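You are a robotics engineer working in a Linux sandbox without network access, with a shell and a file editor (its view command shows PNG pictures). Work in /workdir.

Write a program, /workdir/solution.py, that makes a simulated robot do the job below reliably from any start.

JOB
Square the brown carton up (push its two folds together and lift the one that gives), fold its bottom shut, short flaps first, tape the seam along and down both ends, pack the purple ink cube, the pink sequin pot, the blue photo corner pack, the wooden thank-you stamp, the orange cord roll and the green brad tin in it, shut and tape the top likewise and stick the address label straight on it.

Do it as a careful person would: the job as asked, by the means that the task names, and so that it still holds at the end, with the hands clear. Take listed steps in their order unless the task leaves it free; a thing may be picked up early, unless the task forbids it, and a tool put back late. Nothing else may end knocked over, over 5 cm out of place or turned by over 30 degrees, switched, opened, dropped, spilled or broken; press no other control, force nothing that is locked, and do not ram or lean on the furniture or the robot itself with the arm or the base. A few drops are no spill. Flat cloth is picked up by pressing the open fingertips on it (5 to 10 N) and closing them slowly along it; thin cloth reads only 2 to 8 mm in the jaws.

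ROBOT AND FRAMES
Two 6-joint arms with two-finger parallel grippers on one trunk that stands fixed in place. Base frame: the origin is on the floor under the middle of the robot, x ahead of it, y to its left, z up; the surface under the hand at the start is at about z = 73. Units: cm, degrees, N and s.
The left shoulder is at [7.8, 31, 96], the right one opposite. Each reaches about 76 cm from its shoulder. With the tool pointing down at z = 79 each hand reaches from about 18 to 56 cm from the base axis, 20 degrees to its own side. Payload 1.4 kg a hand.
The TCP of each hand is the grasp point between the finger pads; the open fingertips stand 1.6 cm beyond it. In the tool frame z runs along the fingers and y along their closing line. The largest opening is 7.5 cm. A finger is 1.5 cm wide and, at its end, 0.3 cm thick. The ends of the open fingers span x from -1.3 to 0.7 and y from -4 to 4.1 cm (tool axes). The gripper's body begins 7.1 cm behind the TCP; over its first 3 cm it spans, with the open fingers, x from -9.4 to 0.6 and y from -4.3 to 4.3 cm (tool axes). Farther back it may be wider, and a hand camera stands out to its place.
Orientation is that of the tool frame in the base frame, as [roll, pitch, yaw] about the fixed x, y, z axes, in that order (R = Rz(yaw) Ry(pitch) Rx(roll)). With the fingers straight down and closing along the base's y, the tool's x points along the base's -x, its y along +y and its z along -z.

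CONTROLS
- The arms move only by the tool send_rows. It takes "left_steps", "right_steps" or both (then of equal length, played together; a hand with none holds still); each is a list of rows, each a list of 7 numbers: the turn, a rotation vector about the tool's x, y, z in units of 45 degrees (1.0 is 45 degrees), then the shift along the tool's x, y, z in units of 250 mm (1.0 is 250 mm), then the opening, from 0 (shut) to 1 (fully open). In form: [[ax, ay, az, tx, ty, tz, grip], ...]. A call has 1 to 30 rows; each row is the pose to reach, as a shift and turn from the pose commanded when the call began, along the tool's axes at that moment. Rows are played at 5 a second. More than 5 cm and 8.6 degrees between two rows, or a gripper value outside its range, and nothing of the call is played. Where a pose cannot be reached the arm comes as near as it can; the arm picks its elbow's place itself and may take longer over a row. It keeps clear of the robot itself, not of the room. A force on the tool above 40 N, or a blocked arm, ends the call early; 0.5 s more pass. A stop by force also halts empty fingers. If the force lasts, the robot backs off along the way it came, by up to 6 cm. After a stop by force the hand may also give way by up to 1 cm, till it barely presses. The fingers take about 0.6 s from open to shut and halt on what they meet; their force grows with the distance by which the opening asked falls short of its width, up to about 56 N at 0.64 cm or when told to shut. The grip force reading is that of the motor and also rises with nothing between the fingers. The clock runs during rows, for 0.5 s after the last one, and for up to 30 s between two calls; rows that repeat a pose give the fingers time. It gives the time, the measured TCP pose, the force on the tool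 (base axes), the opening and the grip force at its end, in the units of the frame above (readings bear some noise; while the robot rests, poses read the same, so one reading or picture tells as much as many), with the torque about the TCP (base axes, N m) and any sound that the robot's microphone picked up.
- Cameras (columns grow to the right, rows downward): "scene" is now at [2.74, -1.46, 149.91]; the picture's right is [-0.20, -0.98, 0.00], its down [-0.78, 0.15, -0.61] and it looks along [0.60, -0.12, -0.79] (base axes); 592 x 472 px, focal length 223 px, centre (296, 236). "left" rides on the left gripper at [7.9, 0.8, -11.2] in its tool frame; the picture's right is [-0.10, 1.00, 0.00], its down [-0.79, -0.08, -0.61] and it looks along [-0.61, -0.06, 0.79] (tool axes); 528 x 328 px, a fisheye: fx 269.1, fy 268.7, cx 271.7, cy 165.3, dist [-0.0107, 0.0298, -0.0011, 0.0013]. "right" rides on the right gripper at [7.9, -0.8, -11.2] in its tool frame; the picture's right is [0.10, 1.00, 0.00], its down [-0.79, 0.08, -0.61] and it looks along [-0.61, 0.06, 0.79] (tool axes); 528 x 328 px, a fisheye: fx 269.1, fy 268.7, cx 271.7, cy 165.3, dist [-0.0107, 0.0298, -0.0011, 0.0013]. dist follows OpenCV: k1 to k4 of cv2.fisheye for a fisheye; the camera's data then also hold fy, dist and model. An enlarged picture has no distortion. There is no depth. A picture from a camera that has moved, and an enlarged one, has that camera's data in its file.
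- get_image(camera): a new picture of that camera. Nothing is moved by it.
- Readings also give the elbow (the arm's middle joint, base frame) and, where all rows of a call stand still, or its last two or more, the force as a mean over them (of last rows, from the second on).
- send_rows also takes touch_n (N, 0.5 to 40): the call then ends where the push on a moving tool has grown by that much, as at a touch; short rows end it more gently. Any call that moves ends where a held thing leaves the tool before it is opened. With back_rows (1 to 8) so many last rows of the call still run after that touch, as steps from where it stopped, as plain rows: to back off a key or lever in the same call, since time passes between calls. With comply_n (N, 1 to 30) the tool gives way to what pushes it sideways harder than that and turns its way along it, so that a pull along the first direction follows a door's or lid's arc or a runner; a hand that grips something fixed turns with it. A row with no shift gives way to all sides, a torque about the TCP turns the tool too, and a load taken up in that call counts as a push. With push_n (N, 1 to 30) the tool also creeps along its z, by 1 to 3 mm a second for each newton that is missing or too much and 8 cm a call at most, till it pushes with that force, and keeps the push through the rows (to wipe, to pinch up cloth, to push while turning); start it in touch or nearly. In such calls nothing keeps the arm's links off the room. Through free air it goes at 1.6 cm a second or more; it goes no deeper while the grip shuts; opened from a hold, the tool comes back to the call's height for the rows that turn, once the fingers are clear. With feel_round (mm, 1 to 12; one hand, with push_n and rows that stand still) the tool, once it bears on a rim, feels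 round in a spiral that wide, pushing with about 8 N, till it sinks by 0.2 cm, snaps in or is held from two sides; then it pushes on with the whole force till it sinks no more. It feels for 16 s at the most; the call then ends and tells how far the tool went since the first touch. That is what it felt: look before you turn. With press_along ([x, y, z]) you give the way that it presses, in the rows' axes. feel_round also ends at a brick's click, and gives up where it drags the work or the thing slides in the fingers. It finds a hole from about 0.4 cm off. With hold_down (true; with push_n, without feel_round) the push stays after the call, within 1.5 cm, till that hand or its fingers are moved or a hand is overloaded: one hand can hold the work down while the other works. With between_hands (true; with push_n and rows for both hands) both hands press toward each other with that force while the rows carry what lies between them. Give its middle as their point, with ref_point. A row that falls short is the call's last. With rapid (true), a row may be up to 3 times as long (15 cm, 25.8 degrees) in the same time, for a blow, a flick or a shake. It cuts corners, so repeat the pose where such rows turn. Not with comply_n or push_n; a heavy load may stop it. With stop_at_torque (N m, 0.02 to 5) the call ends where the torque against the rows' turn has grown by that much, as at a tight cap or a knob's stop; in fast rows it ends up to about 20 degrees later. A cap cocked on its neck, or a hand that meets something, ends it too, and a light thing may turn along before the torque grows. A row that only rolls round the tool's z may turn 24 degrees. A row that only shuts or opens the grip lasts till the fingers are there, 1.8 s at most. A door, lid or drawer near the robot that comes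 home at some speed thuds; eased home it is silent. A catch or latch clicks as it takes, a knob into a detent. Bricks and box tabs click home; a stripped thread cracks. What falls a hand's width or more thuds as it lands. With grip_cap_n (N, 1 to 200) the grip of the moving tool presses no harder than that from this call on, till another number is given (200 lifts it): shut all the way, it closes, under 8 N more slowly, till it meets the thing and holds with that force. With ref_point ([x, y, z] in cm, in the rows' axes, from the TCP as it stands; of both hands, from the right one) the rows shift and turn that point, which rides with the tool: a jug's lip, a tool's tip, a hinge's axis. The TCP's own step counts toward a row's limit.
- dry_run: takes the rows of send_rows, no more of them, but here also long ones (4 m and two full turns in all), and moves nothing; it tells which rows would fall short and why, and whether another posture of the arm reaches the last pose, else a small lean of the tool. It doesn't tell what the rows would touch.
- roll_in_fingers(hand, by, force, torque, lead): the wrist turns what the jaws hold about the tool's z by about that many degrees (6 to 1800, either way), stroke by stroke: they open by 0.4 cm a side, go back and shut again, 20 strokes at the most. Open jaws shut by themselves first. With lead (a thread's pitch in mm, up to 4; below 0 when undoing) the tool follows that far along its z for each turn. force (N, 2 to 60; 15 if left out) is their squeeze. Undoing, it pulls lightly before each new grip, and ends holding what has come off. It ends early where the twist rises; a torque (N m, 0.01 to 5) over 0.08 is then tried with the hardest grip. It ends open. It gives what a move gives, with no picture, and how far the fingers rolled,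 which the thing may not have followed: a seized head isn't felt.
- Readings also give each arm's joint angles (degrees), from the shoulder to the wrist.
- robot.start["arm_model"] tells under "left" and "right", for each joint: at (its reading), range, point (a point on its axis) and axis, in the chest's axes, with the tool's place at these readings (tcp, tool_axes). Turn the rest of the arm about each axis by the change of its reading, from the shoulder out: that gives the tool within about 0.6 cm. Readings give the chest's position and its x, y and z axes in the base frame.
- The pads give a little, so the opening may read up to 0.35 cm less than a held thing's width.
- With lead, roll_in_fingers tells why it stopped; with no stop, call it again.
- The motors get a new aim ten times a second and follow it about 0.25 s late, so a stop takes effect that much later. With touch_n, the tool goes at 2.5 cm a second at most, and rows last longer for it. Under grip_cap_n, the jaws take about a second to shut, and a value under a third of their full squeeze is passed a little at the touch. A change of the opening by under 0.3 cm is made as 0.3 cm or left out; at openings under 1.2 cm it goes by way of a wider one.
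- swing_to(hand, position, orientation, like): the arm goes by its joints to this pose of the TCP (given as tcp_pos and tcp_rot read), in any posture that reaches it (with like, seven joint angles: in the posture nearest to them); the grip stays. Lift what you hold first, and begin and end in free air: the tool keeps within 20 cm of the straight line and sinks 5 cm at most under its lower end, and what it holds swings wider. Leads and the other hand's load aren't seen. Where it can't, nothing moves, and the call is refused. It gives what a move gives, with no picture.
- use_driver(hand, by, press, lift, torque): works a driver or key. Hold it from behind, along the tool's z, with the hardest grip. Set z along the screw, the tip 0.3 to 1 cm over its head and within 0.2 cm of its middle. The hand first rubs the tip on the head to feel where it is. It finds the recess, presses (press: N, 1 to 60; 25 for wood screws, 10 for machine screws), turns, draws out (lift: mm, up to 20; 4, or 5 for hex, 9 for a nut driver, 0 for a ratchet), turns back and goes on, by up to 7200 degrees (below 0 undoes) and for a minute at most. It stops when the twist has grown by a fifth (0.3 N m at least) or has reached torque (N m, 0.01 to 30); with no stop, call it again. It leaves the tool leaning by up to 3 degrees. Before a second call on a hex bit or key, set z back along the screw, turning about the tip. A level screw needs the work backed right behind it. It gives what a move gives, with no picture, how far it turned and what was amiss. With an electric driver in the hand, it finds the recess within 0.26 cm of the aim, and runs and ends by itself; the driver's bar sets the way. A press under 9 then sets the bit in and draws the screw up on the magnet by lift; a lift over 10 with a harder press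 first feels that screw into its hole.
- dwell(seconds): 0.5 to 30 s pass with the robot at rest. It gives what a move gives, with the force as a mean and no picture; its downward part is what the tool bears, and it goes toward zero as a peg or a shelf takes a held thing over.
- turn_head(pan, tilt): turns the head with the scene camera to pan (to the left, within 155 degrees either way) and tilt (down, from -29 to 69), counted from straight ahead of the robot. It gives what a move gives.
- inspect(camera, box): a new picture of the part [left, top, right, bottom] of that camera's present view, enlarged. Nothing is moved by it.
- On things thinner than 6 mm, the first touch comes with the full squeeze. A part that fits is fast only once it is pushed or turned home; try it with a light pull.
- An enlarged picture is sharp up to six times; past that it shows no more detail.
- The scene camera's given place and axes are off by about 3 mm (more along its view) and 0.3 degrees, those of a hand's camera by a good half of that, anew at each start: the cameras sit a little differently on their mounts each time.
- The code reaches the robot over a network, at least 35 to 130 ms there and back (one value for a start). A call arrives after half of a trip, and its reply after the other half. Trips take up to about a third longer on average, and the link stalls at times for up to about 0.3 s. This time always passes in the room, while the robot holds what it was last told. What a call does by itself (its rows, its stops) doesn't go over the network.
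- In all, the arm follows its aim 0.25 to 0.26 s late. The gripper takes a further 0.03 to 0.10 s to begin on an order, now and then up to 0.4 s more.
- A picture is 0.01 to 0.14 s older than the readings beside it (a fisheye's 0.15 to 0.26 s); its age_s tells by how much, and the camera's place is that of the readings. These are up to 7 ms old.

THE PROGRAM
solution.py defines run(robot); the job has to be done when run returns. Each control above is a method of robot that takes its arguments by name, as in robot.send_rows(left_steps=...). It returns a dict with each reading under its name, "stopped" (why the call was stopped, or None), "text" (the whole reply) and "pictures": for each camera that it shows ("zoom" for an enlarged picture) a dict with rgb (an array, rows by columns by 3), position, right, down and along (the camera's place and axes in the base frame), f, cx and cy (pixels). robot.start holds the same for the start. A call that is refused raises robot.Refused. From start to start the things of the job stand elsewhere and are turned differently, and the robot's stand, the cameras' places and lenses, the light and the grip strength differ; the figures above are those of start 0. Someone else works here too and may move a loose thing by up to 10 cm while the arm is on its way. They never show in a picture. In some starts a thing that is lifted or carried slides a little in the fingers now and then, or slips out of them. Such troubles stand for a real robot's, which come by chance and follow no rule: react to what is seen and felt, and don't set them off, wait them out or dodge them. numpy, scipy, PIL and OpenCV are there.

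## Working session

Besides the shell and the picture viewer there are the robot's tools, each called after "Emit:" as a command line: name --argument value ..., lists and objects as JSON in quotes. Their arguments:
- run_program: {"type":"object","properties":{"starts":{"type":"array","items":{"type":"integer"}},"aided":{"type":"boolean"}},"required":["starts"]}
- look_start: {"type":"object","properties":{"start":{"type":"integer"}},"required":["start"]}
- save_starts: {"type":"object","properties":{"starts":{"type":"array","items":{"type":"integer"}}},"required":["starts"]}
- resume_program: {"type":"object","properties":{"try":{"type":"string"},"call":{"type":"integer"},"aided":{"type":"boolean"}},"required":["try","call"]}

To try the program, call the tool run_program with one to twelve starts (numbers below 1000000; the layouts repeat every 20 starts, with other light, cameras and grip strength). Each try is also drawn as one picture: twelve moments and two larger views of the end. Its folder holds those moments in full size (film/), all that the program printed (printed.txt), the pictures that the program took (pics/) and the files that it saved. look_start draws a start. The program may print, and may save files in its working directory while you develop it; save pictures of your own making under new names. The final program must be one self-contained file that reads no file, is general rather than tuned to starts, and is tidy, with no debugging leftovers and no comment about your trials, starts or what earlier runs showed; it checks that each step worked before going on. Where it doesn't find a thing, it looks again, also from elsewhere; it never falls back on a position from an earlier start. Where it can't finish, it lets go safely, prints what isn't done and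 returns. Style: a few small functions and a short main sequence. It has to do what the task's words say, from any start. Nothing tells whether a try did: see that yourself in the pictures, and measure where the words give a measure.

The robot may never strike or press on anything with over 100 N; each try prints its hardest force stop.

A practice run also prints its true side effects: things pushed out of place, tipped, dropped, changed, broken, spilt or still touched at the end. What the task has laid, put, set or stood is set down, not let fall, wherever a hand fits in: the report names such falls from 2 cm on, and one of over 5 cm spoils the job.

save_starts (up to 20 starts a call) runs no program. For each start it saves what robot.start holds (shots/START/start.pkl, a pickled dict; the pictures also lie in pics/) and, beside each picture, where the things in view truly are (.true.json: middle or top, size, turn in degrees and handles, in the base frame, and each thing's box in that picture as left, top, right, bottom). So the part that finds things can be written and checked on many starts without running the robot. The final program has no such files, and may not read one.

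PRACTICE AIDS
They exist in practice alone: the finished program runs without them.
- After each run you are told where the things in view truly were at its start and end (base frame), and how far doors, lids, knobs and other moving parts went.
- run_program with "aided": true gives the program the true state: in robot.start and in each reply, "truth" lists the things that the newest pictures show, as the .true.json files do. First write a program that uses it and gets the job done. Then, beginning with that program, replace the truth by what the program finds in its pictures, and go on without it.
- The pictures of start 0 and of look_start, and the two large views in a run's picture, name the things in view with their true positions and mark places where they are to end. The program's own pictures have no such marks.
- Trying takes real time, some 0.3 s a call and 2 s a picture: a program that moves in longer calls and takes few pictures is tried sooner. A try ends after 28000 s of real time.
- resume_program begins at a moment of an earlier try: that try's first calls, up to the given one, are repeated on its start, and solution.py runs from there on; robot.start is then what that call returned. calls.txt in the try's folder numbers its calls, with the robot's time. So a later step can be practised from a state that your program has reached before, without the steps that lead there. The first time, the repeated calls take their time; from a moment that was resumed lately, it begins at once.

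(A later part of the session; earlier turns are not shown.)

```bash
cd /workdir; for s in 1 5 0 16; do echo "#### $s"; grep -n "====\|SETBACK\|STOPPED\|REACH" runs/101_start$s/log.txt | cut -c1-170; done
```

```text
#### 1
1:[0] ==== prepare wall 0 cpu 0
4:[6] ==== calibrate wall 29 cpu 1
7:[86] ==== move_gun wall 427 cpu 11
11:[95] STOPPED stopped in row 4 (right hand): the held thing left the tool; the commanded pose is now the measured one
16:[114] ==== set_up wall 542 cpu 12
17:[114] ==== square_up wall 542 cpu 12
62:[171] ==== stand_up wall 811 cpu 14
77:[182] ==== seal wall 896 cpu 15
78:[182] ==== fold_short_flaps wall 896 cpu 15
87:[214] ==== slide wall 1070 cpu 16
91:[222] ==== fold_and_tape wall 1122 cpu 18
111:[244] ==== hold wall 1193 cpu 18
120:[259] ==== gun wall 1273 cpu 18
122:[265] ==== tape wall 1305 cpu 19
124:[266] STOPPED stopped in row 16 (right hand): the held thing left the tool; the commanded pose is now the measured one
125:[270] SETBACK the tape gun was stopped or lost
128:[278] ==== fold_and_tape wall 1405 cpu 20
148:[300] ==== hold wall 1469 cpu 20
157:[315] ==== gun wall 1543 cpu 21
158:[316] SETBACK the right hand does not reach there
161:[319] ==== fold_and_tape wall 1568 cpu 22
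181:[341] ==== hold wall 1630 cpu 23
190:[356] ==== gun wall 1701 cpu 23
191:[357] SETBACK the right hand does not reach there
194:[360] ==== fold_and_tape wall 1723 cpu 25
214:[382] ==== hold wall 1781 cpu 25
223:[397] ==== gun wall 1851 cpu 26
224:[398] SETBACK the right hand does not reach there
#### 5
1:[0] ==== prepare wall 0 cpu 0
4:[6] ==== calibrate wall 30 cpu 1
7:[90] ==== move_gun wall 458 cpu 11
13:[105] ==== set_up wall 537 cpu 12
14:[105] ==== square_up wall 537 cpu 12
60:[163] ==== stand_up wall 813 cpu 14
75:[174] ==== seal wall 881 cpu 15
76:[174] ==== fold_short_flaps wall 881 cpu 15
85:[206] ==== slide wall 1061 cpu 17
89:[214] ==== fold_and_tape wall 1116 cpu 18
109:[236] ==== hold wall 1191 cpu 18
117:[248] SETBACK the long flaps do not lie flat
118:[249] REACH right 10 11 [ 42.2 -21.5 100.3] [ 16.  35.  54.  94.  90. -24.]
119:[250] STOPPED ['right hand out of reach, approached as far as the arm can: row 9 (row 9: joint 4 at its end (1 is at the shoulder); short by 0.8 cm and 0.0 degrees)']
122:[253] ==== fold_and_tape wall 1280 cpu 19
142:[276] ==== hold wall 1346 cpu 20
151:[291] ==== gun wall 1426 cpu 20
153:[300] ==== tape wall 1472 cpu 20
155:[301] STOPPED stopped in row 13 (right hand): the held thing left the tool; the commanded pose is now the measured one
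156:[305] SETBACK the tape gun was stopped or lost
159:[313] ==== fold_and_tape wall 1579 cpu 22
179:[336] ==== hold wall 1650 cpu 22
186:[348] SETBACK the long flaps do not lie flat
187:[349] REACH right 9 10 [ 44.4 -22.3 100.5] [ 15.  34.  55.  89.  93. -30.]
188:[351] STOPPED ['left hand out of reach, approached as far as the arm can: row 12 (row 12: joint 4 at its end (1 is at the shoulder); short by 3.8 cm and 6.0 degrees)'
191:[354] ==== fold_and_tape wall 1741 cpu 24
211:[377] ==== hold wall 1808 cpu 24
219:[389] SETBACK the long flaps do not lie flat
#### 0
1:[0] ==== prepare wall 0 cpu 0
4:[6] ==== calibrate wall 31 cpu 1
7:[88] ==== move_gun wall 442 cpu 11
13:[103] ==== set_up wall 515 cpu 12
14:[103] ==== square_up wall 515 cpu 12
57:[159] ==== stand_up wall 798 cpu 14
72:[170] ==== seal wall 872 cpu 15
73:[170] ==== fold_short_flaps wall 872 cpu 15
82:[201] ==== slide wall 1045 cpu 17
86:[210] ==== fold_and_tape wall 1098 cpu 18
106:[232] ==== hold wall 1176 cpu 18
115:[246] ==== gun wall 1256 cpu 18
117:[253] ==== tape wall 1298 cpu 19
118:[253] SETBACK the right hand does not reach there
121:[264] ==== fold_and_tape wall 1370 cpu 20
141:[287] ==== hold wall 1443 cpu 20
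150:[301] ==== gun wall 1512 cpu 21
152:[308] ==== tape wall 1558 cpu 21
153:[308] SETBACK the right hand does not reach there
156:[319] ==== fold_and_tape wall 1632 cpu 22
176:[342] ==== hold wall 1704 cpu 23
184:[354] SETBACK the long flaps do not lie flat
187:[359] ==== fold_and_tape wall 1792 cpu 24
207:[382] ==== hold wall 1862 cpu 24
215:[394] SETBACK the long flaps do not lie flat
#### 16
1:[0] ==== prepare wall 0 cpu 0
4:[6] ==== calibrate wall 30 cpu 1
7:[89] ==== move_gun wall 450 cpu 11
14:[103] ==== set_up wall 526 cpu 12
15:[103] ==== square_up wall 526 cpu 12
56:[155] ==== stand_up wall 774 cpu 14
58:[159] STOPPED stopped in row 5 (left hand): the held thing left the tool; the commanded pose is now the measured one
72:[166] ==== seal wall 843 cpu 15
73:[166] ==== fold_short_flaps wall 843 cpu 15
82:[198] ==== slide wall 1025 cpu 16
86:[206] ==== fold_and_tape wall 1077 cpu 17
106:[228] ==== hold wall 1149 cpu 18
115:[243] ==== gun wall 1225 cpu 18
117:[250] ==== tape wall 1266 cpu 18
132:[265] SETBACK the tape does not take on the carton's end
135:[277] ==== fold_and_tape wall 1431 cpu 20
155:[299] ==== hold wall 1496 cpu 20
164:[313] ==== gun wall 1571 cpu 21
166:[319] ==== tape wall 1609 cpu 21
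227:[392] ==== turn_over wall 1952 cpu 25
228:[392] ==== quarter_turn wall 1952 cpu 25
249:[413] ==== quarter_turn wall 2060 cpu 27
270:[435] ==== pack_all wall 2168 cpu 29
271:[435] ==== pack wall 2168 cpu 29
279:[446] STOPPED stopped in row 8 (right hand): the force on the tool changed by as much as was asked; the commanded pose now lies on the row's line, as far along as the
282:[450] ==== pack wall 2268 cpu 31
289:[456] REACH right 4 5 [32.5 21.1 78.4] [64. 83. 13. 62. 95. 14.]
290:[457] STOPPED ["right hand out of reach, approached as far as the arm can: row 4 (row 4: the arm can't take that pose from this posture; short by 0.4 cm and 0.0 degre
291:[457] REACH right 2 3 [32.5 21.1 75.4] [64. 84. 19. 56. 95. 14.]
292:[458] STOPPED stopped in row 2 (right hand): the force on the tool changed by as much as was asked; the commanded pose now lies on the row's line, as far along as the
293:[458] REACH right 4 5 [32.2 21.1 83.3] [64. 77. 13. 67. 94. 14.]
294:[459] STOPPED ["right hand out of reach, approached as far as the arm can: row 2 (row 2: the arm can't take that pose from this posture; short by 0.8 cm and 0.0 degre
296:[459] REACH right 0 37 [32.1 20.9 80. ] [64. 79. 18. 61. 94. 14.]
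340:[507] SETBACK the pink sequin pot is not packed
341:[507] REACH right 9 10 [ 44.1 -27.7 103.2] [ 20.  25.  68.  89. 110. -75.]
342:[510] ==== pack wall 2634 cpu 43
392:[562] SETBACK the pink sequin pot is not packed
393:[562] REACH right 9 10 [ 44.  -27.7 103.2] [ 20.  25.  68.  89. 110. -75.]
394:[563] STOPPED ['right hand out of reach, approached as far as the arm can: row 9 (row 9: joint 4 at its end (1 is at the shoulder); short by 0.6 cm and 0.0 degrees)']
```

```bash
cd /workdir; cat aid.py; cat cal.py
```

```text
from core import *
import glob, os, re, json, pickle, time
T0=time.time(); SPENT={}
np.set_printoptions(precision=2, suppress=True, linewidth=170)
CALLS=[0]
def note(*a):
    with open('log.txt','a') as f: print(f'[{CALLS[0]}]', *[(np.round(x,1) if isinstance(x,(float,np.ndarray)) else x) for x in a],file=f)
def check_rows(rows):
    for h,r in rows.items():
        q,m=inverse(h,np.array([x[0] for x in r]),np.array([x[1] for x in r]))
        if m[1:].min()<.4: note('REACH',h,m.argmin(),len(m),r[m.argmin()][0],q[m.argmin()].round())
_call=Arms.call
TRUTH={}
AIMS={}; LAST={}
def _c(self,name,**k):
    t=time.time(); r=_call(self,name,**k); CALLS[0]+=1; SPENT[name]=SPENT.get(name,0)+time.time()-t
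    if r.get('stopped') or 'out of reach' in r.get('text',''): AIMS[CALLS[0]]=({h:self.pose(h) for h in HANDS},dict(self.grip))
    else: AIMS[CALLS[0]]=(dict(self.aim),dict(self.grip))
    j=LAST.get('job')
    if j and hasattr(j,'carton'): c=j.carton; AIMS[CALLS[0]]+=(pickle.dumps(((*c.foot[:2],c.yaw,c.stance,c.flaps,c.skew),j.room.__dict__,self.load,{k:v for k,v in j.__dict__.items() if k not in('arms','eye','room','carton')})),dict(TRIM))
    if j and hasattr(j,'carton') and not os.path.exists('whole.pkl'): pickle.dump(j.eye.whole,open('whole.pkl','wb'))
    if name!='send_rows' or CALLS[0]%5==0: pickle.dump(AIMS,open('aims.pkl','wb'))
    snd=[l for l in r.get('text','').splitlines() if l.startswith('heard') and 'rip' not in l]
    if snd: note('SOUND',*snd)
    if r.get('truth'): TRUTH.update({t['name']:t for t in r['truth']}); TRUTH['_now']={t['name']:t for t in r['truth']}
    return r
Arms.call=_c
def start_no(): return int(re.findall(r'start(\d+)',os.getcwd())[-1])
def state(tag=''):
    s=[]
    for k,t in TRUTH.get('_now',{}).items():
        if 'carton' in k:
            n=''.join(w[0] for w in k.split()[2:]) or 'C'
            if n=='i': pass
            elif 'now' in t:
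                if abs(t['now'])>1.5 and n not in('bw','rw','lw'): s.append(f"{n}={t['now']:.0f}")
            else: s.append(f"C{t['centre']} yaw{t['yaw']:.0f} tilt{t['tilt']}")
    note(tag,' '.join(s),'w',wall_angle())
def show(arms,tag,*hands,at=np.zeros(3)):
    for h in hands or HANDS:
        p,R=arms.pose(h); pc,Rc=arms.aim[h]
        note(tag,h[0],arms.point(h,at),'err',p-pc,'rerr',Rotation.from_matrix(R@Rc.T).as_rotvec(degrees=True),'F',arms.force(h),'o',arms.opening(h))
def wall_angle():
    T=TRUTH.get('_now',{})
    for k in ('left','right'):
        if f'brown carton {k} wall' in T: return T[f'brown carton {k} wall']['now']
    return 180-T['brown carton back wall']['now'] if 'brown carton back wall' in T else 90.0
def extra(r):
    return [l for l in r['text'].split('\n') if not re.match(r'(time_s|left|right|chest|head pan|truth|stops so|\s*$|\s*[\[{])',l)]
def true_gun(t,guess):
    c,h=vec(*t['centre']),vec(*t['handles'][0])
    def res(v):
        R=Rotation.from_rotvec(v).as_matrix()@guess
        return np.r_[(R@vec(-9.2,-1.7,0)-(h-c))*10,wrap(heading(R@X)-t['yaw'])*np.linalg.norm(R[:2,0])*2,np.degrees(np.arccos(R[2,2]))-t['tilt'],v*3]
    R=Rotation.from_rotvec(optimize.least_squares(res,np.zeros(3)).x).as_matrix()@guess
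    return c-R@vec(0,0,2.9),R
STAGE=['']
def stage(name): STAGE[0]=name; note(f'==== {name} wall {time.time()-T0:.0f} cpu {time.process_time():.0f}')
from label import *


# ---------------------------------------------------------------- learning where the hands truly are

GRAIN = .15
Mark = collections.namedtuple("Mark", "point axes patch doubt")


def flattened(picture, middle, axes, half):
    """What the picture shows of a rectangle in the plane of the axes' x and y."""
    x, y = (np.arange(-int(size / GRAIN), int(size / GRAIN) + 1) * GRAIN for size in half)
    pixels = project(picture, middle + x[:, None] * axes[:, 0] + y[:, None, None] * axes[:, 1])
    return np.sqrt(np.float32(cv2.remap(cv2.GaussianBlur(picture["rgb"], (0, 0), .7), np.float32(pixels), None, cv2.INTER_LINEAR)))


def landmarks(job):
    """Telling patches of the card, the label, the flat carton and the items, as the head camera sees them."""
    room, marks = job.room, []

    def mark(picture, point, axes, doubt):
        marks.append(Mark(point, axes, flattened(picture, point, axes, (2, 2)), doubt * unit(point - picture["position"])))

    middle, _, axes, _ = room.card
    for middle, axes, half, count, doubt in ((middle - 2 * axes @ X, axes[:, [1, 2, 0]], (19, 12), 24, .7), (*room.label, (5.7, 3.8), 8, .15),
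                                             (job.carton.at(0, -7.5, 1), job.carton.axes, (13.5, 19.5), 10, .4)):
        picture = job.eye.look(corners(middle, vec(*half, 0) + 3, axes))
        green = flattened(picture, middle, axes, half)[..., 1].copy()
        for pixel in cv2.goodFeaturesToTrack(green, count, .02, 17, blockSize=9)[:, 0]:
            mark(picture, middle + axes[:, :2] @ (pixel * GRAIN - half), axes, doubt)
    picture = job.eye.look(corners(room.tray[0], (14, 14, 3)))
    for item in ITEMS:
        (x, y, _), _ = find_item(picture, item, room.tray[0], 11)
        mark(picture, vec(x, y, TABLE + .4 + item.size[2]), np.eye(3), .15)
    return marks


def sighting(picture, mark, doubt):
    """The pixel that shows the mark, within `doubt` radians of where it is expected, or None."""
    sight = mark.point - picture["position"]
    if unit(sight) @ picture["along"] < .5 or abs(unit(sight) @ mark.axes[:, 2]) < .35:
        return None
    reach = 2 + doubt * np.linalg.norm(sight)
    likeness = cv2.matchTemplate(flattened(picture, mark.point, mark.axes, (reach, reach)), mark.patch, cv2.TM_CCOEFF_NORMED)
    _, best, _, place = cv2.minMaxLoc(likeness)
    return project(picture, mark.point + mark.axes[:, :2] @ (vec(*place) - len(likeness) // 2) * GRAIN) if best > .72 else None


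def survey_postures(job, hand, marks):
    """Very different postures near the work, in which the hand's camera faces many marks."""
    q = np.random.default_rng(0).uniform((-25, 5, 30, -10, 25, -108), (68, 80, 130, 80, 150, 108), (30000, 6))
    p, axes, _ = forward(hand, q)
    near = (np.abs(p - (job.room.edge / 2 + 29, -8 + 12 * SIDE[hand], TABLE + 15)) < (12, 20, 7)).all(1)
    q, p, axes = q[near], p[near], axes[near]
    sights = unit(np.array([mark.point for mark in marks]) - (p + axes @ vec(7.9, 0, -11.2))[:, None]) @ axes
    facing = (sights @ unit(vec(-.45, 0, .89)) > .72) & (sights @ vec(-.79, 0, -.61) < .3)
    good = (facing.sum(1) > 11) & (inverse(hand, p, axes)[1] > 8) & (clearance(*balls(hand, q, 1), job.blocks()) > 5)
    q, chosen = q[good], [0]
    for _ in range(12):
        chosen.append(np.argmax(np.linalg.norm((q[:, None] - q[chosen]) * (1, 1, 1, 1, 1, .6), axis=-1).min(1)))
    return sorted(q[chosen[1:]], key=lambda q: q[5])


def fit_trim(hand, views, marks):
    """The trim that makes the hand camera's views (pose as read, picture) agree with the marks."""
    q = np.array([inverse(hand, *pose, AS_READ)[0] for pose, _ in views])
    camera, spread = carried(views[0][1], views[0][0], (0, np.eye(3))), vec(*[1] * 3, *[4] * 3, *[1.5] * 3, *[.17] * 6)
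    points, doubts = (np.array([getattr(mark, name) for mark in marks]) for name in ("point", "doubt"))
    unknowns = np.zeros(15 + len(marks))

    def mounts(unknowns):
        (p, axes, _), error = forward(hand, q, unknowns[:9] * spread[:9]), unknowns[9:15] * spread[9:]
        return p + axes @ error[:3], axes @ Rotation.from_rotvec(error[3:], degrees=True).as_matrix()

    def misses(unknowns):
        p, axes = mounts(unknowns)
        seen = np.einsum("ni,nij->nj", (points + doubts * unknowns[15:, None])[which] - p[view], axes[view])
        return project(camera, seen) - pixels

    def errors(unknowns):
        miss = misses(unknowns)
        return np.r_[(miss / (1 + (miss ** 2).sum(1, keepdims=True) / (doubt * 50) ** 2) ** .45).ravel() / 1.5, unknowns]

    for doubt in (.2, .08, .04):
        pictures = [carried(picture, pose, mount) for (pose, picture), *mount in zip(views, *mounts(unknowns))]
        found = [(i, j, pixel) for i, picture in enumerate(pictures) for j, mark in enumerate(marks)
                 if (pixel := sighting(picture, mark, doubt)) is not None]
        if len(found) < 30:
            raise Failed(f"the {hand} camera does not see the table")
        view, which, pixels = map(np.array, zip(*found))
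        unknowns = optimize.least_squares(errors, unknowns, max_nfev=30).x
    note("trim", hand, unknowns[:15] * spread, len(found), "good", np.bincount(view, np.linalg.norm(misses(unknowns), axis=1) < 2.5), np.median(np.linalg.norm(misses(unknowns), axis=1)))
    return unknowns[:9] * spread[:9]


def calibrate(job):
    """The joints read some degrees wrong: find out by how much, from what the hands' cameras see."""
    arms, marks = job.arms, landmarks(job)
    for hand in HANDS:
        views = []
        for q in survey_postures(job, hand, marks):
            job.travel(hand, forward(hand, q)[:2], 1)
            arms.call("dwell", seconds=.5)
            views.append((arms.read_pose(hand), arms.call("get_image", camera=hand)["pictures"][hand]))
        trim = fit_trim(hand, views, marks)
        arms.aim[hand], TRIM[hand] = retrimmed(hand, arms.aim[hand], TRIM[hand], trim), trim
        job.park(hand)
```

```bash
cd /workdir; sed -n 85,160p runs/101_start1/log.txt | cut -c1-230
```

```text
[214]  C[33.3, -14.7, 85.6] yaw-90 tilt90 rbf=90 w 89.4
[214] carton (2, 180) [ 40.4 -15.4] 0.4 skew -2.1 fit [75. 72.] moved [ 0.  -0.2 -0.7] err [-0.5 -0.7  0.4]
[214] ==== slide wall 1070 cpu 16
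[214] easiest left (40, 6) margin 31.0 gap 10.5
[222]  C[36.1, -22.4, 85.6] yaw-53 tilt90 rbf=89 w 90.0
[222] carton (2, 180) [ 41.9 -18.3] 37.3 skew -2.1 fit [87. 87.] moved [-0.1  0.2  0.3] err [-0.3 -0.5  0.3]
[222] ==== fold_and_tape wall 1122 cpu 18
[222] easiest right (0, 4) margin 7.0 gap 16.8
[227] -10 [ 0.7 -0.4  0.6] [ 0.6 -1.3  1. ] [-0.   0.2 -0.1] [-0.1  0.2  0.1] C[36.1, -22.4, 85.6] -53.0 90 
[228] -4 [ 0.5 -0.6  0.8] [-2.  1. -1.] [-0.1 -0.1 -0. ] [ 0.   0.  -0.1] C[36.1, -22.4, 85.6] -53.0 90 
[229] 1 [ 0.3 -1.7  0.2] [ 0.1  0.7 -0.7] [ 0.  -0.1 -0.2] [ 0.2 -0.1  0. ] C[36.1, -22.4, 85.6] -53.0 90 
[230] 6 [ 1.  -1.9  0.3] [-1.6 -0.1 -0.7] [ 0.2 -0.1 -0.1] [-0.1 -0.   0. ] C[36.1, -22.4, 85.6] -53.0 90 
[231] 11 [ 2.1 -2.1  0.3] [-2.3 -0.4  2.3] [ 0.3 -0.1  0.1] [-0.3 -0.   0.1] C[36.0, -22.4, 85.6] -53.0 90 
[232] 16 [ 2.6 -1.6  1.2] [-2.2 -0.7  5.9] [ 0.3 -0.1  0.3] [-0.3 -0.   0.2] C[36.1, -22.4, 85.6] -53.0 90 f9 b7
[233] 21 [ 4.1 -0.1  4.2] [-4.2  0.1 10.1] [ 0.4 -0.1  0.5] [-0.3 -0.   0.2] C[36.0, -22.4, 85.6] -53.0 90 f15 b10
[234] 27 [3.9 2.3 7.6] [-1.  -0.3  8.2] [ 0.3 -0.3  0.7] [ 0.  -0.1 -0.1] C[35.7, -22.8, 85.6] -53.0 90 f29 b13
[235] 34 [2.7 3.9 6.5] [-4.1 -0.6  4. ] [ 0.1 -0.4  0.7] [-0.2 -0.  -0.3] C[36.0, -22.8, 85.6] -53.0 90 f36 b22
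[236] 41 [2.1 2.4 7. ] [-3.9  0.   3.2] [-0.3 -0.4  0.4] [-0.3  0.2 -0.1] C[36.5, -22.5, 85.6] -53.0 90 f37 b37
[237] 47 [ 2.1 -1.5  5.8] [-4.5  0.8  2.2] [-0.2 -0.4  0.3] [-0.3  0.2  0.1] C[36.9, -22.4, 85.6] -52.0 90 f38 b45
[238] 53 [ 1.9 -0.6  5. ] [-5.   1.7  4. ] [-0.1 -0.1 -0.1] [-0.2  0.1  0.1] C[37.4, -22.1, 85.6] -50.0 90 f39 b54
[239] 60 [5.1 2.3 8.3] [-7.8  1.9  3.7] [ 0.2 -0.1  0.3] [-0.6  0.1  0.3] C[37.5, -22.1, 85.6] -50.0 90 f41 b58
[240] 68 [ 5.8  3.9 10.6] [-8.3  0.4  5.5] [ 0.7 -0.3  0.7] [-1.1  0.1  0.2] C[37.3, -22.2, 85.6] -50.0 90 f47 b59
[241] 76 [ 5.5 -0.2  6.9] [-6.3  1.1  5.2] [ 0.1 -0.2  0.3] [-0.8  0.1  0.1] C[37.2, -22.3, 85.6] -50.0 90 f65 b73
[242] 83 [ 3.3 -1.3  6.7] [-7.   2.4  5.8] [-0.3  0.1 -0.3] [-0.1  0.1 -0. ] C[37.4, -22.1, 85.6] -50.0 90 f79 b87 b5
[243] 88 [1.6 1.3 7.1] [-6.8  1.   6.5] [-0.3  0.1 -0.1] [ 0.2  0.  -0. ] C[37.5, -22.0, 85.6] -50.0 90 f85 b90
[244] 90 [0.4 2.8 9. ] [-2.2  0.9  8.4] [-0.1 -0.   0. ] [ 0.6 -0.1 -0.2] C[37.6, -22.0, 85.6] -50.0 90 f90 b90
[244] ==== hold wall 1193 cpu 18
[245] easiest left (5.5, 0, 50) margin 67.0 gap 1.6
[245] TIGHT way left -0.1 23
[252] press 0 [0. 0. 0.] [0.5 0.2 0.1] [-0.1  0.2  3.8] C[38.3, -21.5, 85.6] -51.0 90 f90 b47
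[253] press 7.0 [-1.4  1.8 -2.5] [ 0.6  0.1 -0.2] [0.2 0.  9.1] C[38.3, -21.5, 85.6] -51.0 90 f90 b45
[254] press 14.0 [-2.8  3.7 -4.7] [ 0.5  0.1 -0.6] [ 0.2 -0.9 16.1] C[38.3, -21.5, 85.6] -51.0 90 f90 b45
[255] press 18.1 [-3.8  4.9 -5.9] [ 0.2  0.3 -0.9] [ 0.9 -1.  20.4] C[38.3, -21.5, 85.6] -51.0 90 f90 b44
[259]  C[37.9, -21.8, 85.6] yaw-51 tilt90 lbf=90 fbf=90 bbf=41 rbf=90 w 88.3
[259] carton (2, 360) [ 43.3 -17.5] 40.2 skew -3.1 fit [57.] moved [1.4 0.8 2.9] err [-0.6 -0.5  1.2]
[259] ==== gun wall 1273 cpu 18
[263] gun 2.2 [-0.3 -2.1  2.9] [34.5, -63.9, 75.9] yaw 27.0 tilt 0 z [73.0, 78.8] [ 33.9 -64.2  73. ] 27.0
[265] ==== tape wall 1305 cpu 19
[266] SOUND heard: thud
[266] STOPPED stopped in row 16 (right hand): the held thing left the tool; the commanded pose is now the measured one
[270] SETBACK the tape gun was stopped or lost
[278]  C[37.6, -21.1, 85.6] yaw-53 tilt90 fbf=53 w 90.0
[278] carton (2, 360) [ 43.4 -17. ] 37.3 skew -1.5 fit [72. 68.] moved [ 0.2  0.4 -2.9] err [-0.3 -0.6  0.3]
[278] ==== fold_and_tape wall 1405 cpu 20
[278] easiest right (0, 4) margin 7.0 gap 16.8
[283] -10 [-0.3  2.5 -1.3] [1.3 0.3 0. ] [-0.   0.4 -1.2] [-0.  -0.1  0. ] C[37.6, -21.1, 85.6] -53.0 90 b38 f53
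[284] -4 [-0.5  2.6  0.1] [-1.6  0.7 -0.3] [-0.2 -0.2 -0.3] [ 0.  -0.1 -0.1] C[37.6, -21.1, 85.6] -53.0 90 b38 f53
[285] 1 [ 1.4 -2.7  0.7] [-1.3  0.6 -0.8] [-0.  -0.1 -0.2] [0.  0.1 0. ] C[37.6, -21.1, 85.6] -53.0 90 b38 f53
[286] 6 [ 0.3 -2.5  0. ] [-2.3 -0.  -0.9] [ 0.1 -0.   0. ] [0.1 0.  0.1] C[37.6, -21.1, 85.6] -53.0 90 b38 f53
[287] 11 [ 0.5 -2.5  0.1] [-1.6  0.2 -0.1] [-0.1  0.2 -0.1] [-0.   0.1 -0.1] C[37.6, -21.1, 85.6] -53.0 90 b38 f53
[288] 16 [-0.9  1.2 -0.4] [-2.1  0.5 -0.6] [-0.1  0.1 -0. ] [0. 0. 0.] C[37.6, -21.1, 85.6] -53.0 90 b38 f53
[289] 21 [-0.4 -1.2 -0.1] [-2.4  0.8 -1. ] [0.  0.  0.2] [ 0.  -0.1 -0. ] C[37.6, -21.1, 85.6] -53.0 90 f53 b38
[290] 27 [-0.3 -1.8  0.3] [-2.3  1.3  0.5] [-0.  -0.1  0.1] [-0.1 -0.   0.1] C[37.6, -21.1, 85.6] -53.0 90 f53 b38
[291] 34 [ 0.4 -2.7  0.8] [-2.7  1.6 -0.8] [ 0.   0.  -0.1] [-0.1  0.   0.1] C[37.6, -21.1, 85.6] -53.0 90 f53 b38
[292] 41 [-0.  -0.4  0.8] [-1.6  1.5 -1.3] [-0.   0.  -0.1] [-0.  -0.  -0.1] C[37.6, -21.1, 85.6] -53.0 90 f53 b38
[293] 47 [-0.5  0.3  0.6] [-2.2  0.9 -0.8] [0.1 0.  0.2] [0.1 0.  0. ] C[37.6, -21.1, 85.6] -53.0 90 f53 b41
[294] 53 [-0.  -0.2  1.5] [ 0.6 -0.7  0.7] [ 0.1 -0.   0.2] [0.  0.  0.2] C[37.6, -21.1, 85.6] -53.0 90 f53 b47
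[295] 60 [-0.1 -0.   3.2] [ 0.2 -0.3  2.2] [ 0.3 -0.2  0.2] [-0.  0.  0.] C[37.5, -21.2, 85.6] -53.0 90 f62 b54
[296] 68 [ 0.5 -0.5  2.9] [0.  0.7 3.5] [ 0.2 -0.1  0.3] [-0.   0.   0.1] C[37.5, -21.2, 85.6] -53.0 90 f69 b64
[297] 76 [1.4 0.5 3.8] [ 0.6 -0.1  4.3] [ 0.1 -0.1  0.4] [-0.  0. -0.] C[37.5, -21.2, 85.6] -53.0 90 f77 b72
[298] 83 [0.4 0.6 4.1] [-1.2 -0.6  3.3] [-0.  -0.1  0.4] [0.  0.  0.1] C[37.5, -21.2, 85.6] -53.0 90 f82 b78
[299] 88 [-0.1  0.2  4.8] [-0.1 -0.7  6.4] [-0.  -0.2  0.4] [0.  0.1 0.1] C[37.5, -21.2, 85.6] -53.0 90 f86 b84
[300] 90 [0.1 0.6 6.6] [-0.3  0.9  5. ] [-0.  -0.2  0.3] [ 0.  -0.   0.1] C[37.5, -21.2, 85.6] -53.0 90 f89 b88
[300] ==== hold wall 1469 cpu 20
[301] easiest left (5.5, 0, 54) margin 74.0 gap 1.6
[301] TIGHT way left -0.2 23
[309] press 0 [ 0.  0. -0.] [-0.   0.   0.3] [-0.4 -0.2  5.1] C[37.4, -21.2, 85.6] -54.0 90 f90 b88
[310] press 7.0 [-1.4  1.8 -2.8] [-0.3  0.  -0.2] [-0.2  1.  10.8] C[37.4, -21.2, 85.6] -54.0 90 f90 b90
[311] press 14.0 [-3.   3.8 -5.2] [-0.7  0.1 -0.8] [ 0.3 -0.2 19.3] C[37.4, -21.2, 85.6] -54.0 90 f90 b90
[312] press 15.9 [-3.4  4.3 -5.8] [-0.7  0.1 -0.9] [ 0.5 -0.9 21.6] C[37.4, -21.2, 85.6] -54.0 90 f90 b90
[315]  C[37.4, -21.2, 85.6] yaw-54 tilt90 lbf=90 fbf=90 bbf=90 rbf=90 w 90.6
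[315] carton (2, 360) [ 43.1 -16.9] 36.9 skew -0.9 fit [65.] moved [-0.4  0.2 -0.4] err [-0.5 -0.2  0.9]
[315] ==== gun wall 1543 cpu 21
[316] SETBACK the right hand does not reach there
[319]  C[37.4, -21.1, 85.6] yaw-54 tilt90 fbf=53 rbf=89 w 90.0
[319] carton (2, 360) [ 43.1 -16.8] 36.5 skew 0.6 fit [72. 68.] moved [ 0.   0.  -0.4] err [-0.5 -0.2  0.5]
```

```bash
cd /workdir; sed -n 85,160p runs/101_start5/log.txt | cut -c1-230
```

```text
[206] ==== slide wall 1061 cpu 17
[206] easiest left (40, 6) margin 35.0 gap 11.0
[214]  C[35.4, -23.0, 85.6] yaw-53 tilt90 rbf=89 w 90.0
[214] carton (2, 180) [ 42.  -18.5] 37.5 skew -3.4 fit [88. 88.] moved [0.  0.  0.5] err [ 0.5 -0.1  0.5]
[214] ==== fold_and_tape wall 1116 cpu 18
[214] easiest right (0, 4) margin 7.0 gap 17.1
[219] -10 [-0.7 -0.1  0.8] [0.3 0.3 0.8] [-0.   0.  -0.1] [-0.   0.1  0.1] C[35.4, -23.0, 85.6] -53.0 90 
[220] -4 [ 0.5 -0.3  0. ] [-2.  -0.8 -0.9] [-0.2 -0.1 -0.2] [-0.1 -0.1 -0.1] C[35.4, -23.0, 85.6] -53.0 90 
[221] 1 [ 0.6 -1.8 -0.2] [-2.   0.7 -0.4] [ 0.1 -0.  -0.2] [ 0.1 -0.1  0.1] C[35.4, -23.0, 85.6] -53.0 90 
[222] 6 [ 1.  -1.3 -0.1] [-2.6  0.1  0.2] [-0.  -0.1  0.1] [-0.1  0.   0. ] C[35.4, -23.0, 85.6] -53.0 90 
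[223] 11 [ 0.7 -1.8  0. ] [-1.5  0.9  3.6] [ 0.3 -0.1  0.2] [-0.3  0.   0.1] C[35.4, -23.0, 85.6] -53.0 90 
[224] 16 [ 2.9 -0.8  0.7] [-3.   0.7  6.1] [ 0.4 -0.1  0.3] [-0.3  0.   0.2] C[35.4, -23.0, 85.6] -53.0 90 f8 b6
[225] 21 [2.2 2.4 4.2] [-3.3  1.8 11.1] [ 0.6 -0.2  0.4] [-0.3 -0.   0.3] C[35.4, -23.0, 85.6] -53.0 90 f14 b9
[226] 27 [2.7 3.6 7.5] [-2.6  0.7  7.9] [ 0.5 -0.2  0.6] [-0.  -0.1  0.1] C[35.2, -23.3, 85.6] -53.0 90 f27 b13
[227] 34 [3.3 3.8 8. ] [-5.  -0.7  4. ] [-0.  -0.3  0.6] [-0.1  0.  -0.2] C[35.3, -23.6, 85.6] -52.0 90 f36 b22
[228] 41 [2.4 1.6 6. ] [-4.9  0.4  2.5] [-0.4 -0.3  0.4] [-0.4  0.2 -0.1] C[35.7, -23.3, 85.6] -52.0 90 f37 b36
[229] 47 [0.4 0.5 5. ] [-6.9  1.   2.9] [-0.3 -0.3  0.2] [-0.3  0.2 -0. ] C[36.1, -23.0, 85.6] -52.0 90 f38 b45
[230] 53 [ 2.9 -2.   4.9] [-6.   0.9  4.7] [-0.1 -0.2  0.1] [-0.4  0.1  0. ] C[36.6, -22.9, 85.6] -51.0 90 f40 b52
[231] 60 [ 3.9 -1.6  5.3] [-8.   1.2  5.1] [ 0.2 -0.2  0.4] [-0.7  0.1  0.2] C[36.8, -22.8, 85.6] -50.0 90 f42 b57
[232] 68 [ 5.8  3.9 10.3] [-8.9  0.6  6. ] [ 0.6 -0.2  0.8] [-1.2  0.1  0.1] C[36.9, -22.8, 85.6] -50.0 90 f45 b59
[233] 76 [ 7.9  3.  12.3] [-9.8  0.7  8.8] [ 0.6 -0.4  1. ] [-1.6  0.1  0.3] C[36.6, -23.0, 85.6] -50.0 90 f53 b61
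[234] 83 [3.4 0.2 7.2] [-5.3  0.9  9.9] [-0.4  0.1 -0.7] [-0.4  0.1 -0.2] C[37.1, -22.6, 85.6] -49.0 90 f83 b89
[235] 88 [ 2.1 -0.   6.1] [-6.9  1.3  7.9] [-0.4  0.1 -0.3] [0.3 0.1 0. ] C[37.4, -22.4, 85.6] -49.0 90 f86 b90
[236] 90 [0.9 2.7 7.6] [-3.2 -0.3 13.2] [-0.4  0.  -0.2] [ 0.4  0.  -0.1] C[37.4, -22.4, 85.6] -49.0 90 f90 b90
[236] ==== hold wall 1191 cpu 18
[237] easiest left (5.5, 0, 54) margin 71.0 gap 2.1
[237] TIGHT way left -0.1 23
[244] press 0 [-0.  0.  0.] [ 0.   0.6 -0.1] [-0.9  0.2  2.4] C[37.9, -22.0, 85.6] -49.0 91 f90 b48
[245] press 7.0 [-1.3  1.9 -2.7] [ 0.1  0.5 -0.4] [-1.6  1.4  8.4] C[37.9, -22.0, 85.6] -49.0 91 f90 b48
[246] press 14.0 [-2.8  3.9 -5.1] [-0.1  0.5 -0.8] [ 1.   0.8 16.6] C[38.0, -21.9, 85.5] -49.0 91 f90 b48
[247] press 17.8 [-3.6  5.1 -6.3] [-0.1  0.7 -1.3] [-1.6  0.7 18.2] C[38.2, -21.7, 85.5] -49.0 91 f90 b48
[248] press 20.4 [-4.3  6.  -7. ] [-0.4  0.9 -1.7] [ 1.2  0.3 21. ] C[38.3, -21.7, 85.5] -49.0 91 f90 b48
[248] SETBACK the long flaps do not lie flat
[249] REACH right 10 11 [ 42.2 -21.5 100.3] [ 16.  35.  54.  94.  90. -24.]
[250] STOPPED ['right hand out of reach, approached as far as the arm can: row 9 (row 9: joint 4 at its end (1 is at the shoulder); short by 0.8 cm and 0.0 degrees)']
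[253]  C[38.0, -21.6, 85.6] yaw-49 tilt90 fbf=53 w 90.0
[253] carton (2, 360) [ 44.5 -16.6] 41.2 skew -2.2 fit [78. 69.] moved [2.5 1.8 3.7] err [ 0.8 -0.   0.2]
[253] ==== fold_and_tape wall 1280 cpu 19
[253] easiest right (0, 4) margin 5.0 gap 17.3
[259] -10 [ 0.2 -0.1  0.4] [ 2.1 -1.3  1. ] [-0.1  0.1  0.1] [ 0.   0.1 -0.1] C[38.0, -21.6, 85.6] -49.0 90 f53 b48
[260] -4 [-0.3  2.   0.3] [-2.7  0.5 -0.6] [-0.2  0.  -0.1] [-0.1  0.   0.1] C[38.0, -21.6, 85.6] -49.0 90 f53 b48
[261] 1 [-0.1  0.9 -0.3] [-1.5  0.6 -1. ] [-0.   0.  -0.2] [ 0.1 -0.  -0. ] C[38.0, -21.6, 85.6] -49.0 90 f53 b48
[262] 6 [ 0.4  0.8 -0.6] [-2.2  1.4  0.1] [ 0.1 -0.  -0. ] [ 0.1 -0.   0. ] C[38.0, -21.6, 85.6] -49.0 90 f53 b48
[263] 11 [ 0.  -2.3 -0.7] [-1.6  0.2 -0.2] [-0.   0.1 -0.1] [-0.   0.1  0. ] C[38.0, -21.6, 85.6] -49.0 90 f53 b48
[264] 16 [ 0.2  3.1 -0.6] [-1.9 -0.6 -0.1] [0.1 0.  0. ] [ 0.  -0.1  0. ] C[38.0, -21.6, 85.6] -49.0 90 f53 b48
[265] 21 [ 0.5 -0.   1.1] [-1.3  1.  -1.4] [-0.  -0.   0.1] [-0.   0.1 -0. ] C[38.0, -21.6, 85.6] -49.0 90 f53 b48
[266] 27 [-0.1 -0.6  0.7] [-1.9  1.2 -0.8] [ 0.  -0.1  0.2] [-0.1  0.  -0. ] C[38.0, -21.6, 85.6] -49.0 90 f53 b48
[267] 34 [0.3 0.4 1. ] [-1.5  0.7 -1. ] [ 0.  0. -0.] [-0.1  0.1  0.1] C[38.0, -21.6, 85.6] -49.0 90 f53 b48
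[268] 41 [-0.2  0.2  1. ] [-2.1  0.  -1.4] [-0.  -0.   0.1] [ 0.  -0.1  0.1] C[38.0, -21.6, 85.6] -49.0 90 f53 b48
[269] 47 [-0.1 -0.9 -0.1] [-1.2  1.1  0.7] [-0.1  0.1 -0. ] [0.1 0.1 0.1] C[38.0, -21.6, 85.6] -49.0 90 f53 b48
[270] 53 [0.1 0.4 1.5] [-1.3  1.5 -1.1] [0. 0. 0.] [-0.  0.  0.] C[38.0, -21.6, 85.6] -49.0 90 f55 b48
[271] 60 [-0.   2.3 -0.2] [-0.1 -1.   3. ] [ 0.2 -0.1  0.3] [-0.1  0.   0.1] C[38.0, -21.6, 85.6] -49.0 90 f61 b53
[272] 68 [1.1 0.6 1.6] [-1.   0.6  2.3] [ 0.1 -0.3  0.4] [-0.1 -0.   0. ] C[37.9, -21.6, 85.6] -49.0 90 f71 b61
[273] 76 [1.1 1.8 3.5] [-0.2  0.6  3.6] [ 0.1 -0.3  0.4] [-0.1 -0.   0.1] C[37.9, -21.7, 85.6] -49.0 90 f78 b70
[274] 83 [ 0.5 -0.7  3. ] [-0.3 -0.2  4.2] [-0.  -0.3  0.4] [-0.1  0.   0. ] C[37.9, -21.6, 85.6] -49.0 90 f84 b77
[275] 88 [ 1.3 -0.7  4.8] [ 0.  -0.7  6.2] [-0.1 -0.3  0.4] [-0.   0.   0.1] C[37.9, -21.6, 85.6] -49.0 90 f88 b81
[276] 90 [-1.   0.6  6.3] [-0.3 -0.2 11.1] [ 0.1 -0.3  0.4] [-0.   0.   0.1] C[38.0, -21.6, 85.6] -49.0 90 f90 b84
[276] ==== hold wall 1346 cpu 20
[277] easiest left (5.5, 0, 54) margin 71.0 gap 1.7
[277] TIGHT way left -0.1 23
[285] press 0 [ 0.  0. -0.] [ 0.2 -0.3  0.4] [-0.1  0.5  4.5] C[38.0, -22.1, 85.6] -49.0 90 f90 b85
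[286] press 7.0 [-1.4  1.8 -2.7] [-0.2 -0.  -0.4] [ 0.3 -1.  10.2] C[38.0, -22.1, 85.6] -49.0 90 f90 b90
[287] press 14.0 [-3.   3.8 -5.1] [-0.3  0.  -0.8] [ 0.3  0.1 16.7] C[38.0, -22.1, 85.6] -49.0 90 f90 b90
[288] press 17.7 [-3.8  5.  -6.2] [-0.4  0.2 -1.2] [ 0.3  0.7 20.4] C[38.1, -22.1, 85.6] -49.0 90 f90 b90
[291]  C[38.1, -22.1, 85.6] yaw-49 tilt90 lbf=90 fbf=90 bbf=90 rbf=90 w 87.4
[291] carton (2, 360) [ 44.4 -17. ] 41.1 skew -2.6 fit [69.] moved [-0.1 -0.4 -0.2] err [0.5 0.1 0.1]
[291] ==== gun wall 1426 cpu 20
[298] gun 2.2 [-0.4  2.4  0.1] [34.6, -64.2, 75.9] yaw 27.0 tilt 0 z [73.0, 78.8] [ 34.7 -63.9  73. ] 27.0
[300] ==== tape wall 1472 cpu 20
[301] SOUND heard: thud
[301] STOPPED stopped in row 13 (right hand): the held thing left the tool; the commanded pose is now the measured one
[305] SETBACK the tape gun was stopped or lost
[313]  C[38.1, -22.1, 85.6] yaw-49 tilt90 fbf=53 w 90.0
[313] carton (2, 360) [ 44.6 -17.1] 41.3 skew -2.8 fit [78. 66.] moved [ 0.2 -0.1  0.2] err [ 0.7 -0.   0.3]
[313] ==== fold_and_tape wall 1579 cpu 22
[313] easiest right (0, 4) margin 5.0 gap 17.3
```

```bash
cd /workdir; ls runs/101_start1 | head -80; sed -n 88,100p runs/101_start1/calls.txt | cut -c1-300; sed -n 260,272p runs/101_start1/calls.txt | cut -c1-300; sed -n 7,16p runs/101_start1/log.txt | cut -c1-200; cat runs/101_start1/printed.txt | tail -30
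```

```text
aims.pkl
calls.txt
film
film.png
log.txt
look114.pkl
look116.pkl
look126.pkl
look129.pkl
look171.pkl
look182.pkl
look214.pkl
look222.pkl
look259.pkl
look278.pkl
look315.pkl
look319.pkl
look356.pkl
look360.pkl
look397.pkl
look401.pkl
look6.pkl
pics
printed.txt
solution.py
whole.pkl
88 200.3 s send_rows
89 201.0 s send_rows
90 201.8 s send_rows
91 204.7 s send_rows
92 206.3 s send_rows
93 207.7 s send_rows
94 208.8 s send_rows
95 210.3 s send_rows
96 216.1 s send_rows
97 221.5 s send_rows
98 221.6 s inspect
99 221.6 s inspect
100 227.2 s send_rows
260 545.3 s inspect
261 550.8 s send_rows
262 553.8 s send_rows
263 555.3 s send_rows
264 556.7 s send_rows
265 557.8 s send_rows
266 561.9 s send_rows
267 564.8 s send_rows
268 571.5 s send_rows
269 573.4 s send_rows
270 574.2 s send_rows
271 577.5 s send_rows
272 579.9 s send_rows
[86] ==== move_gun wall 427 cpu 11
[86] easiest right (8, -64, 25) margin 30.0 gap 17.9
[86] easiest right (18,) margin 33.0 gap 5.1
[92] gun 2.2 [-2.3  2.3  1.9] [46.5, -50.6, 75.9] yaw 2.0 tilt 0 z [73.0, 78.8] [ 45.9 -50.8  73. ] 2.0
[95] STOPPED stopped in row 4 (right hand): the held thing left the tool; the commanded pose is now the measured one
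[98] easiest right (18,) margin 33.0 gap 5.1
[104] gun 2.2 [-1.6  0.6 -0.7] [42.3, -52.0, 75.9] yaw 16.0 tilt 0 z [73.0, 78.8] [ 41.6 -52.3  73. ] 16.0
[114]  C[41.7, -12.7, 73.2] yaw-106 tilt0 w 2.0
[114] carton (0, 0) [ 41.1 -13.1] -15.8 skew 0.6 fit [91.] moved [ 0.  -0.  -0.1] err [-0.6 -0.4  0.2]
[114] ==== set_up wall 542 cpu 12
A setback in fold_and_tape: the tape gun was stopped or lost
A setback in fold_and_tape: the right hand does not reach there
A setback in fold_and_tape: the right hand does not reach there
A setback in fold_and_tape: the right hand does not reach there
Stopped, because the seam is not taped. Not done: shut and tape the bottom; turn the carton over; pack the items; shut and tape the top; stick the label on; put the tape gun back
calls 402 wall 1880 cpu 27
```

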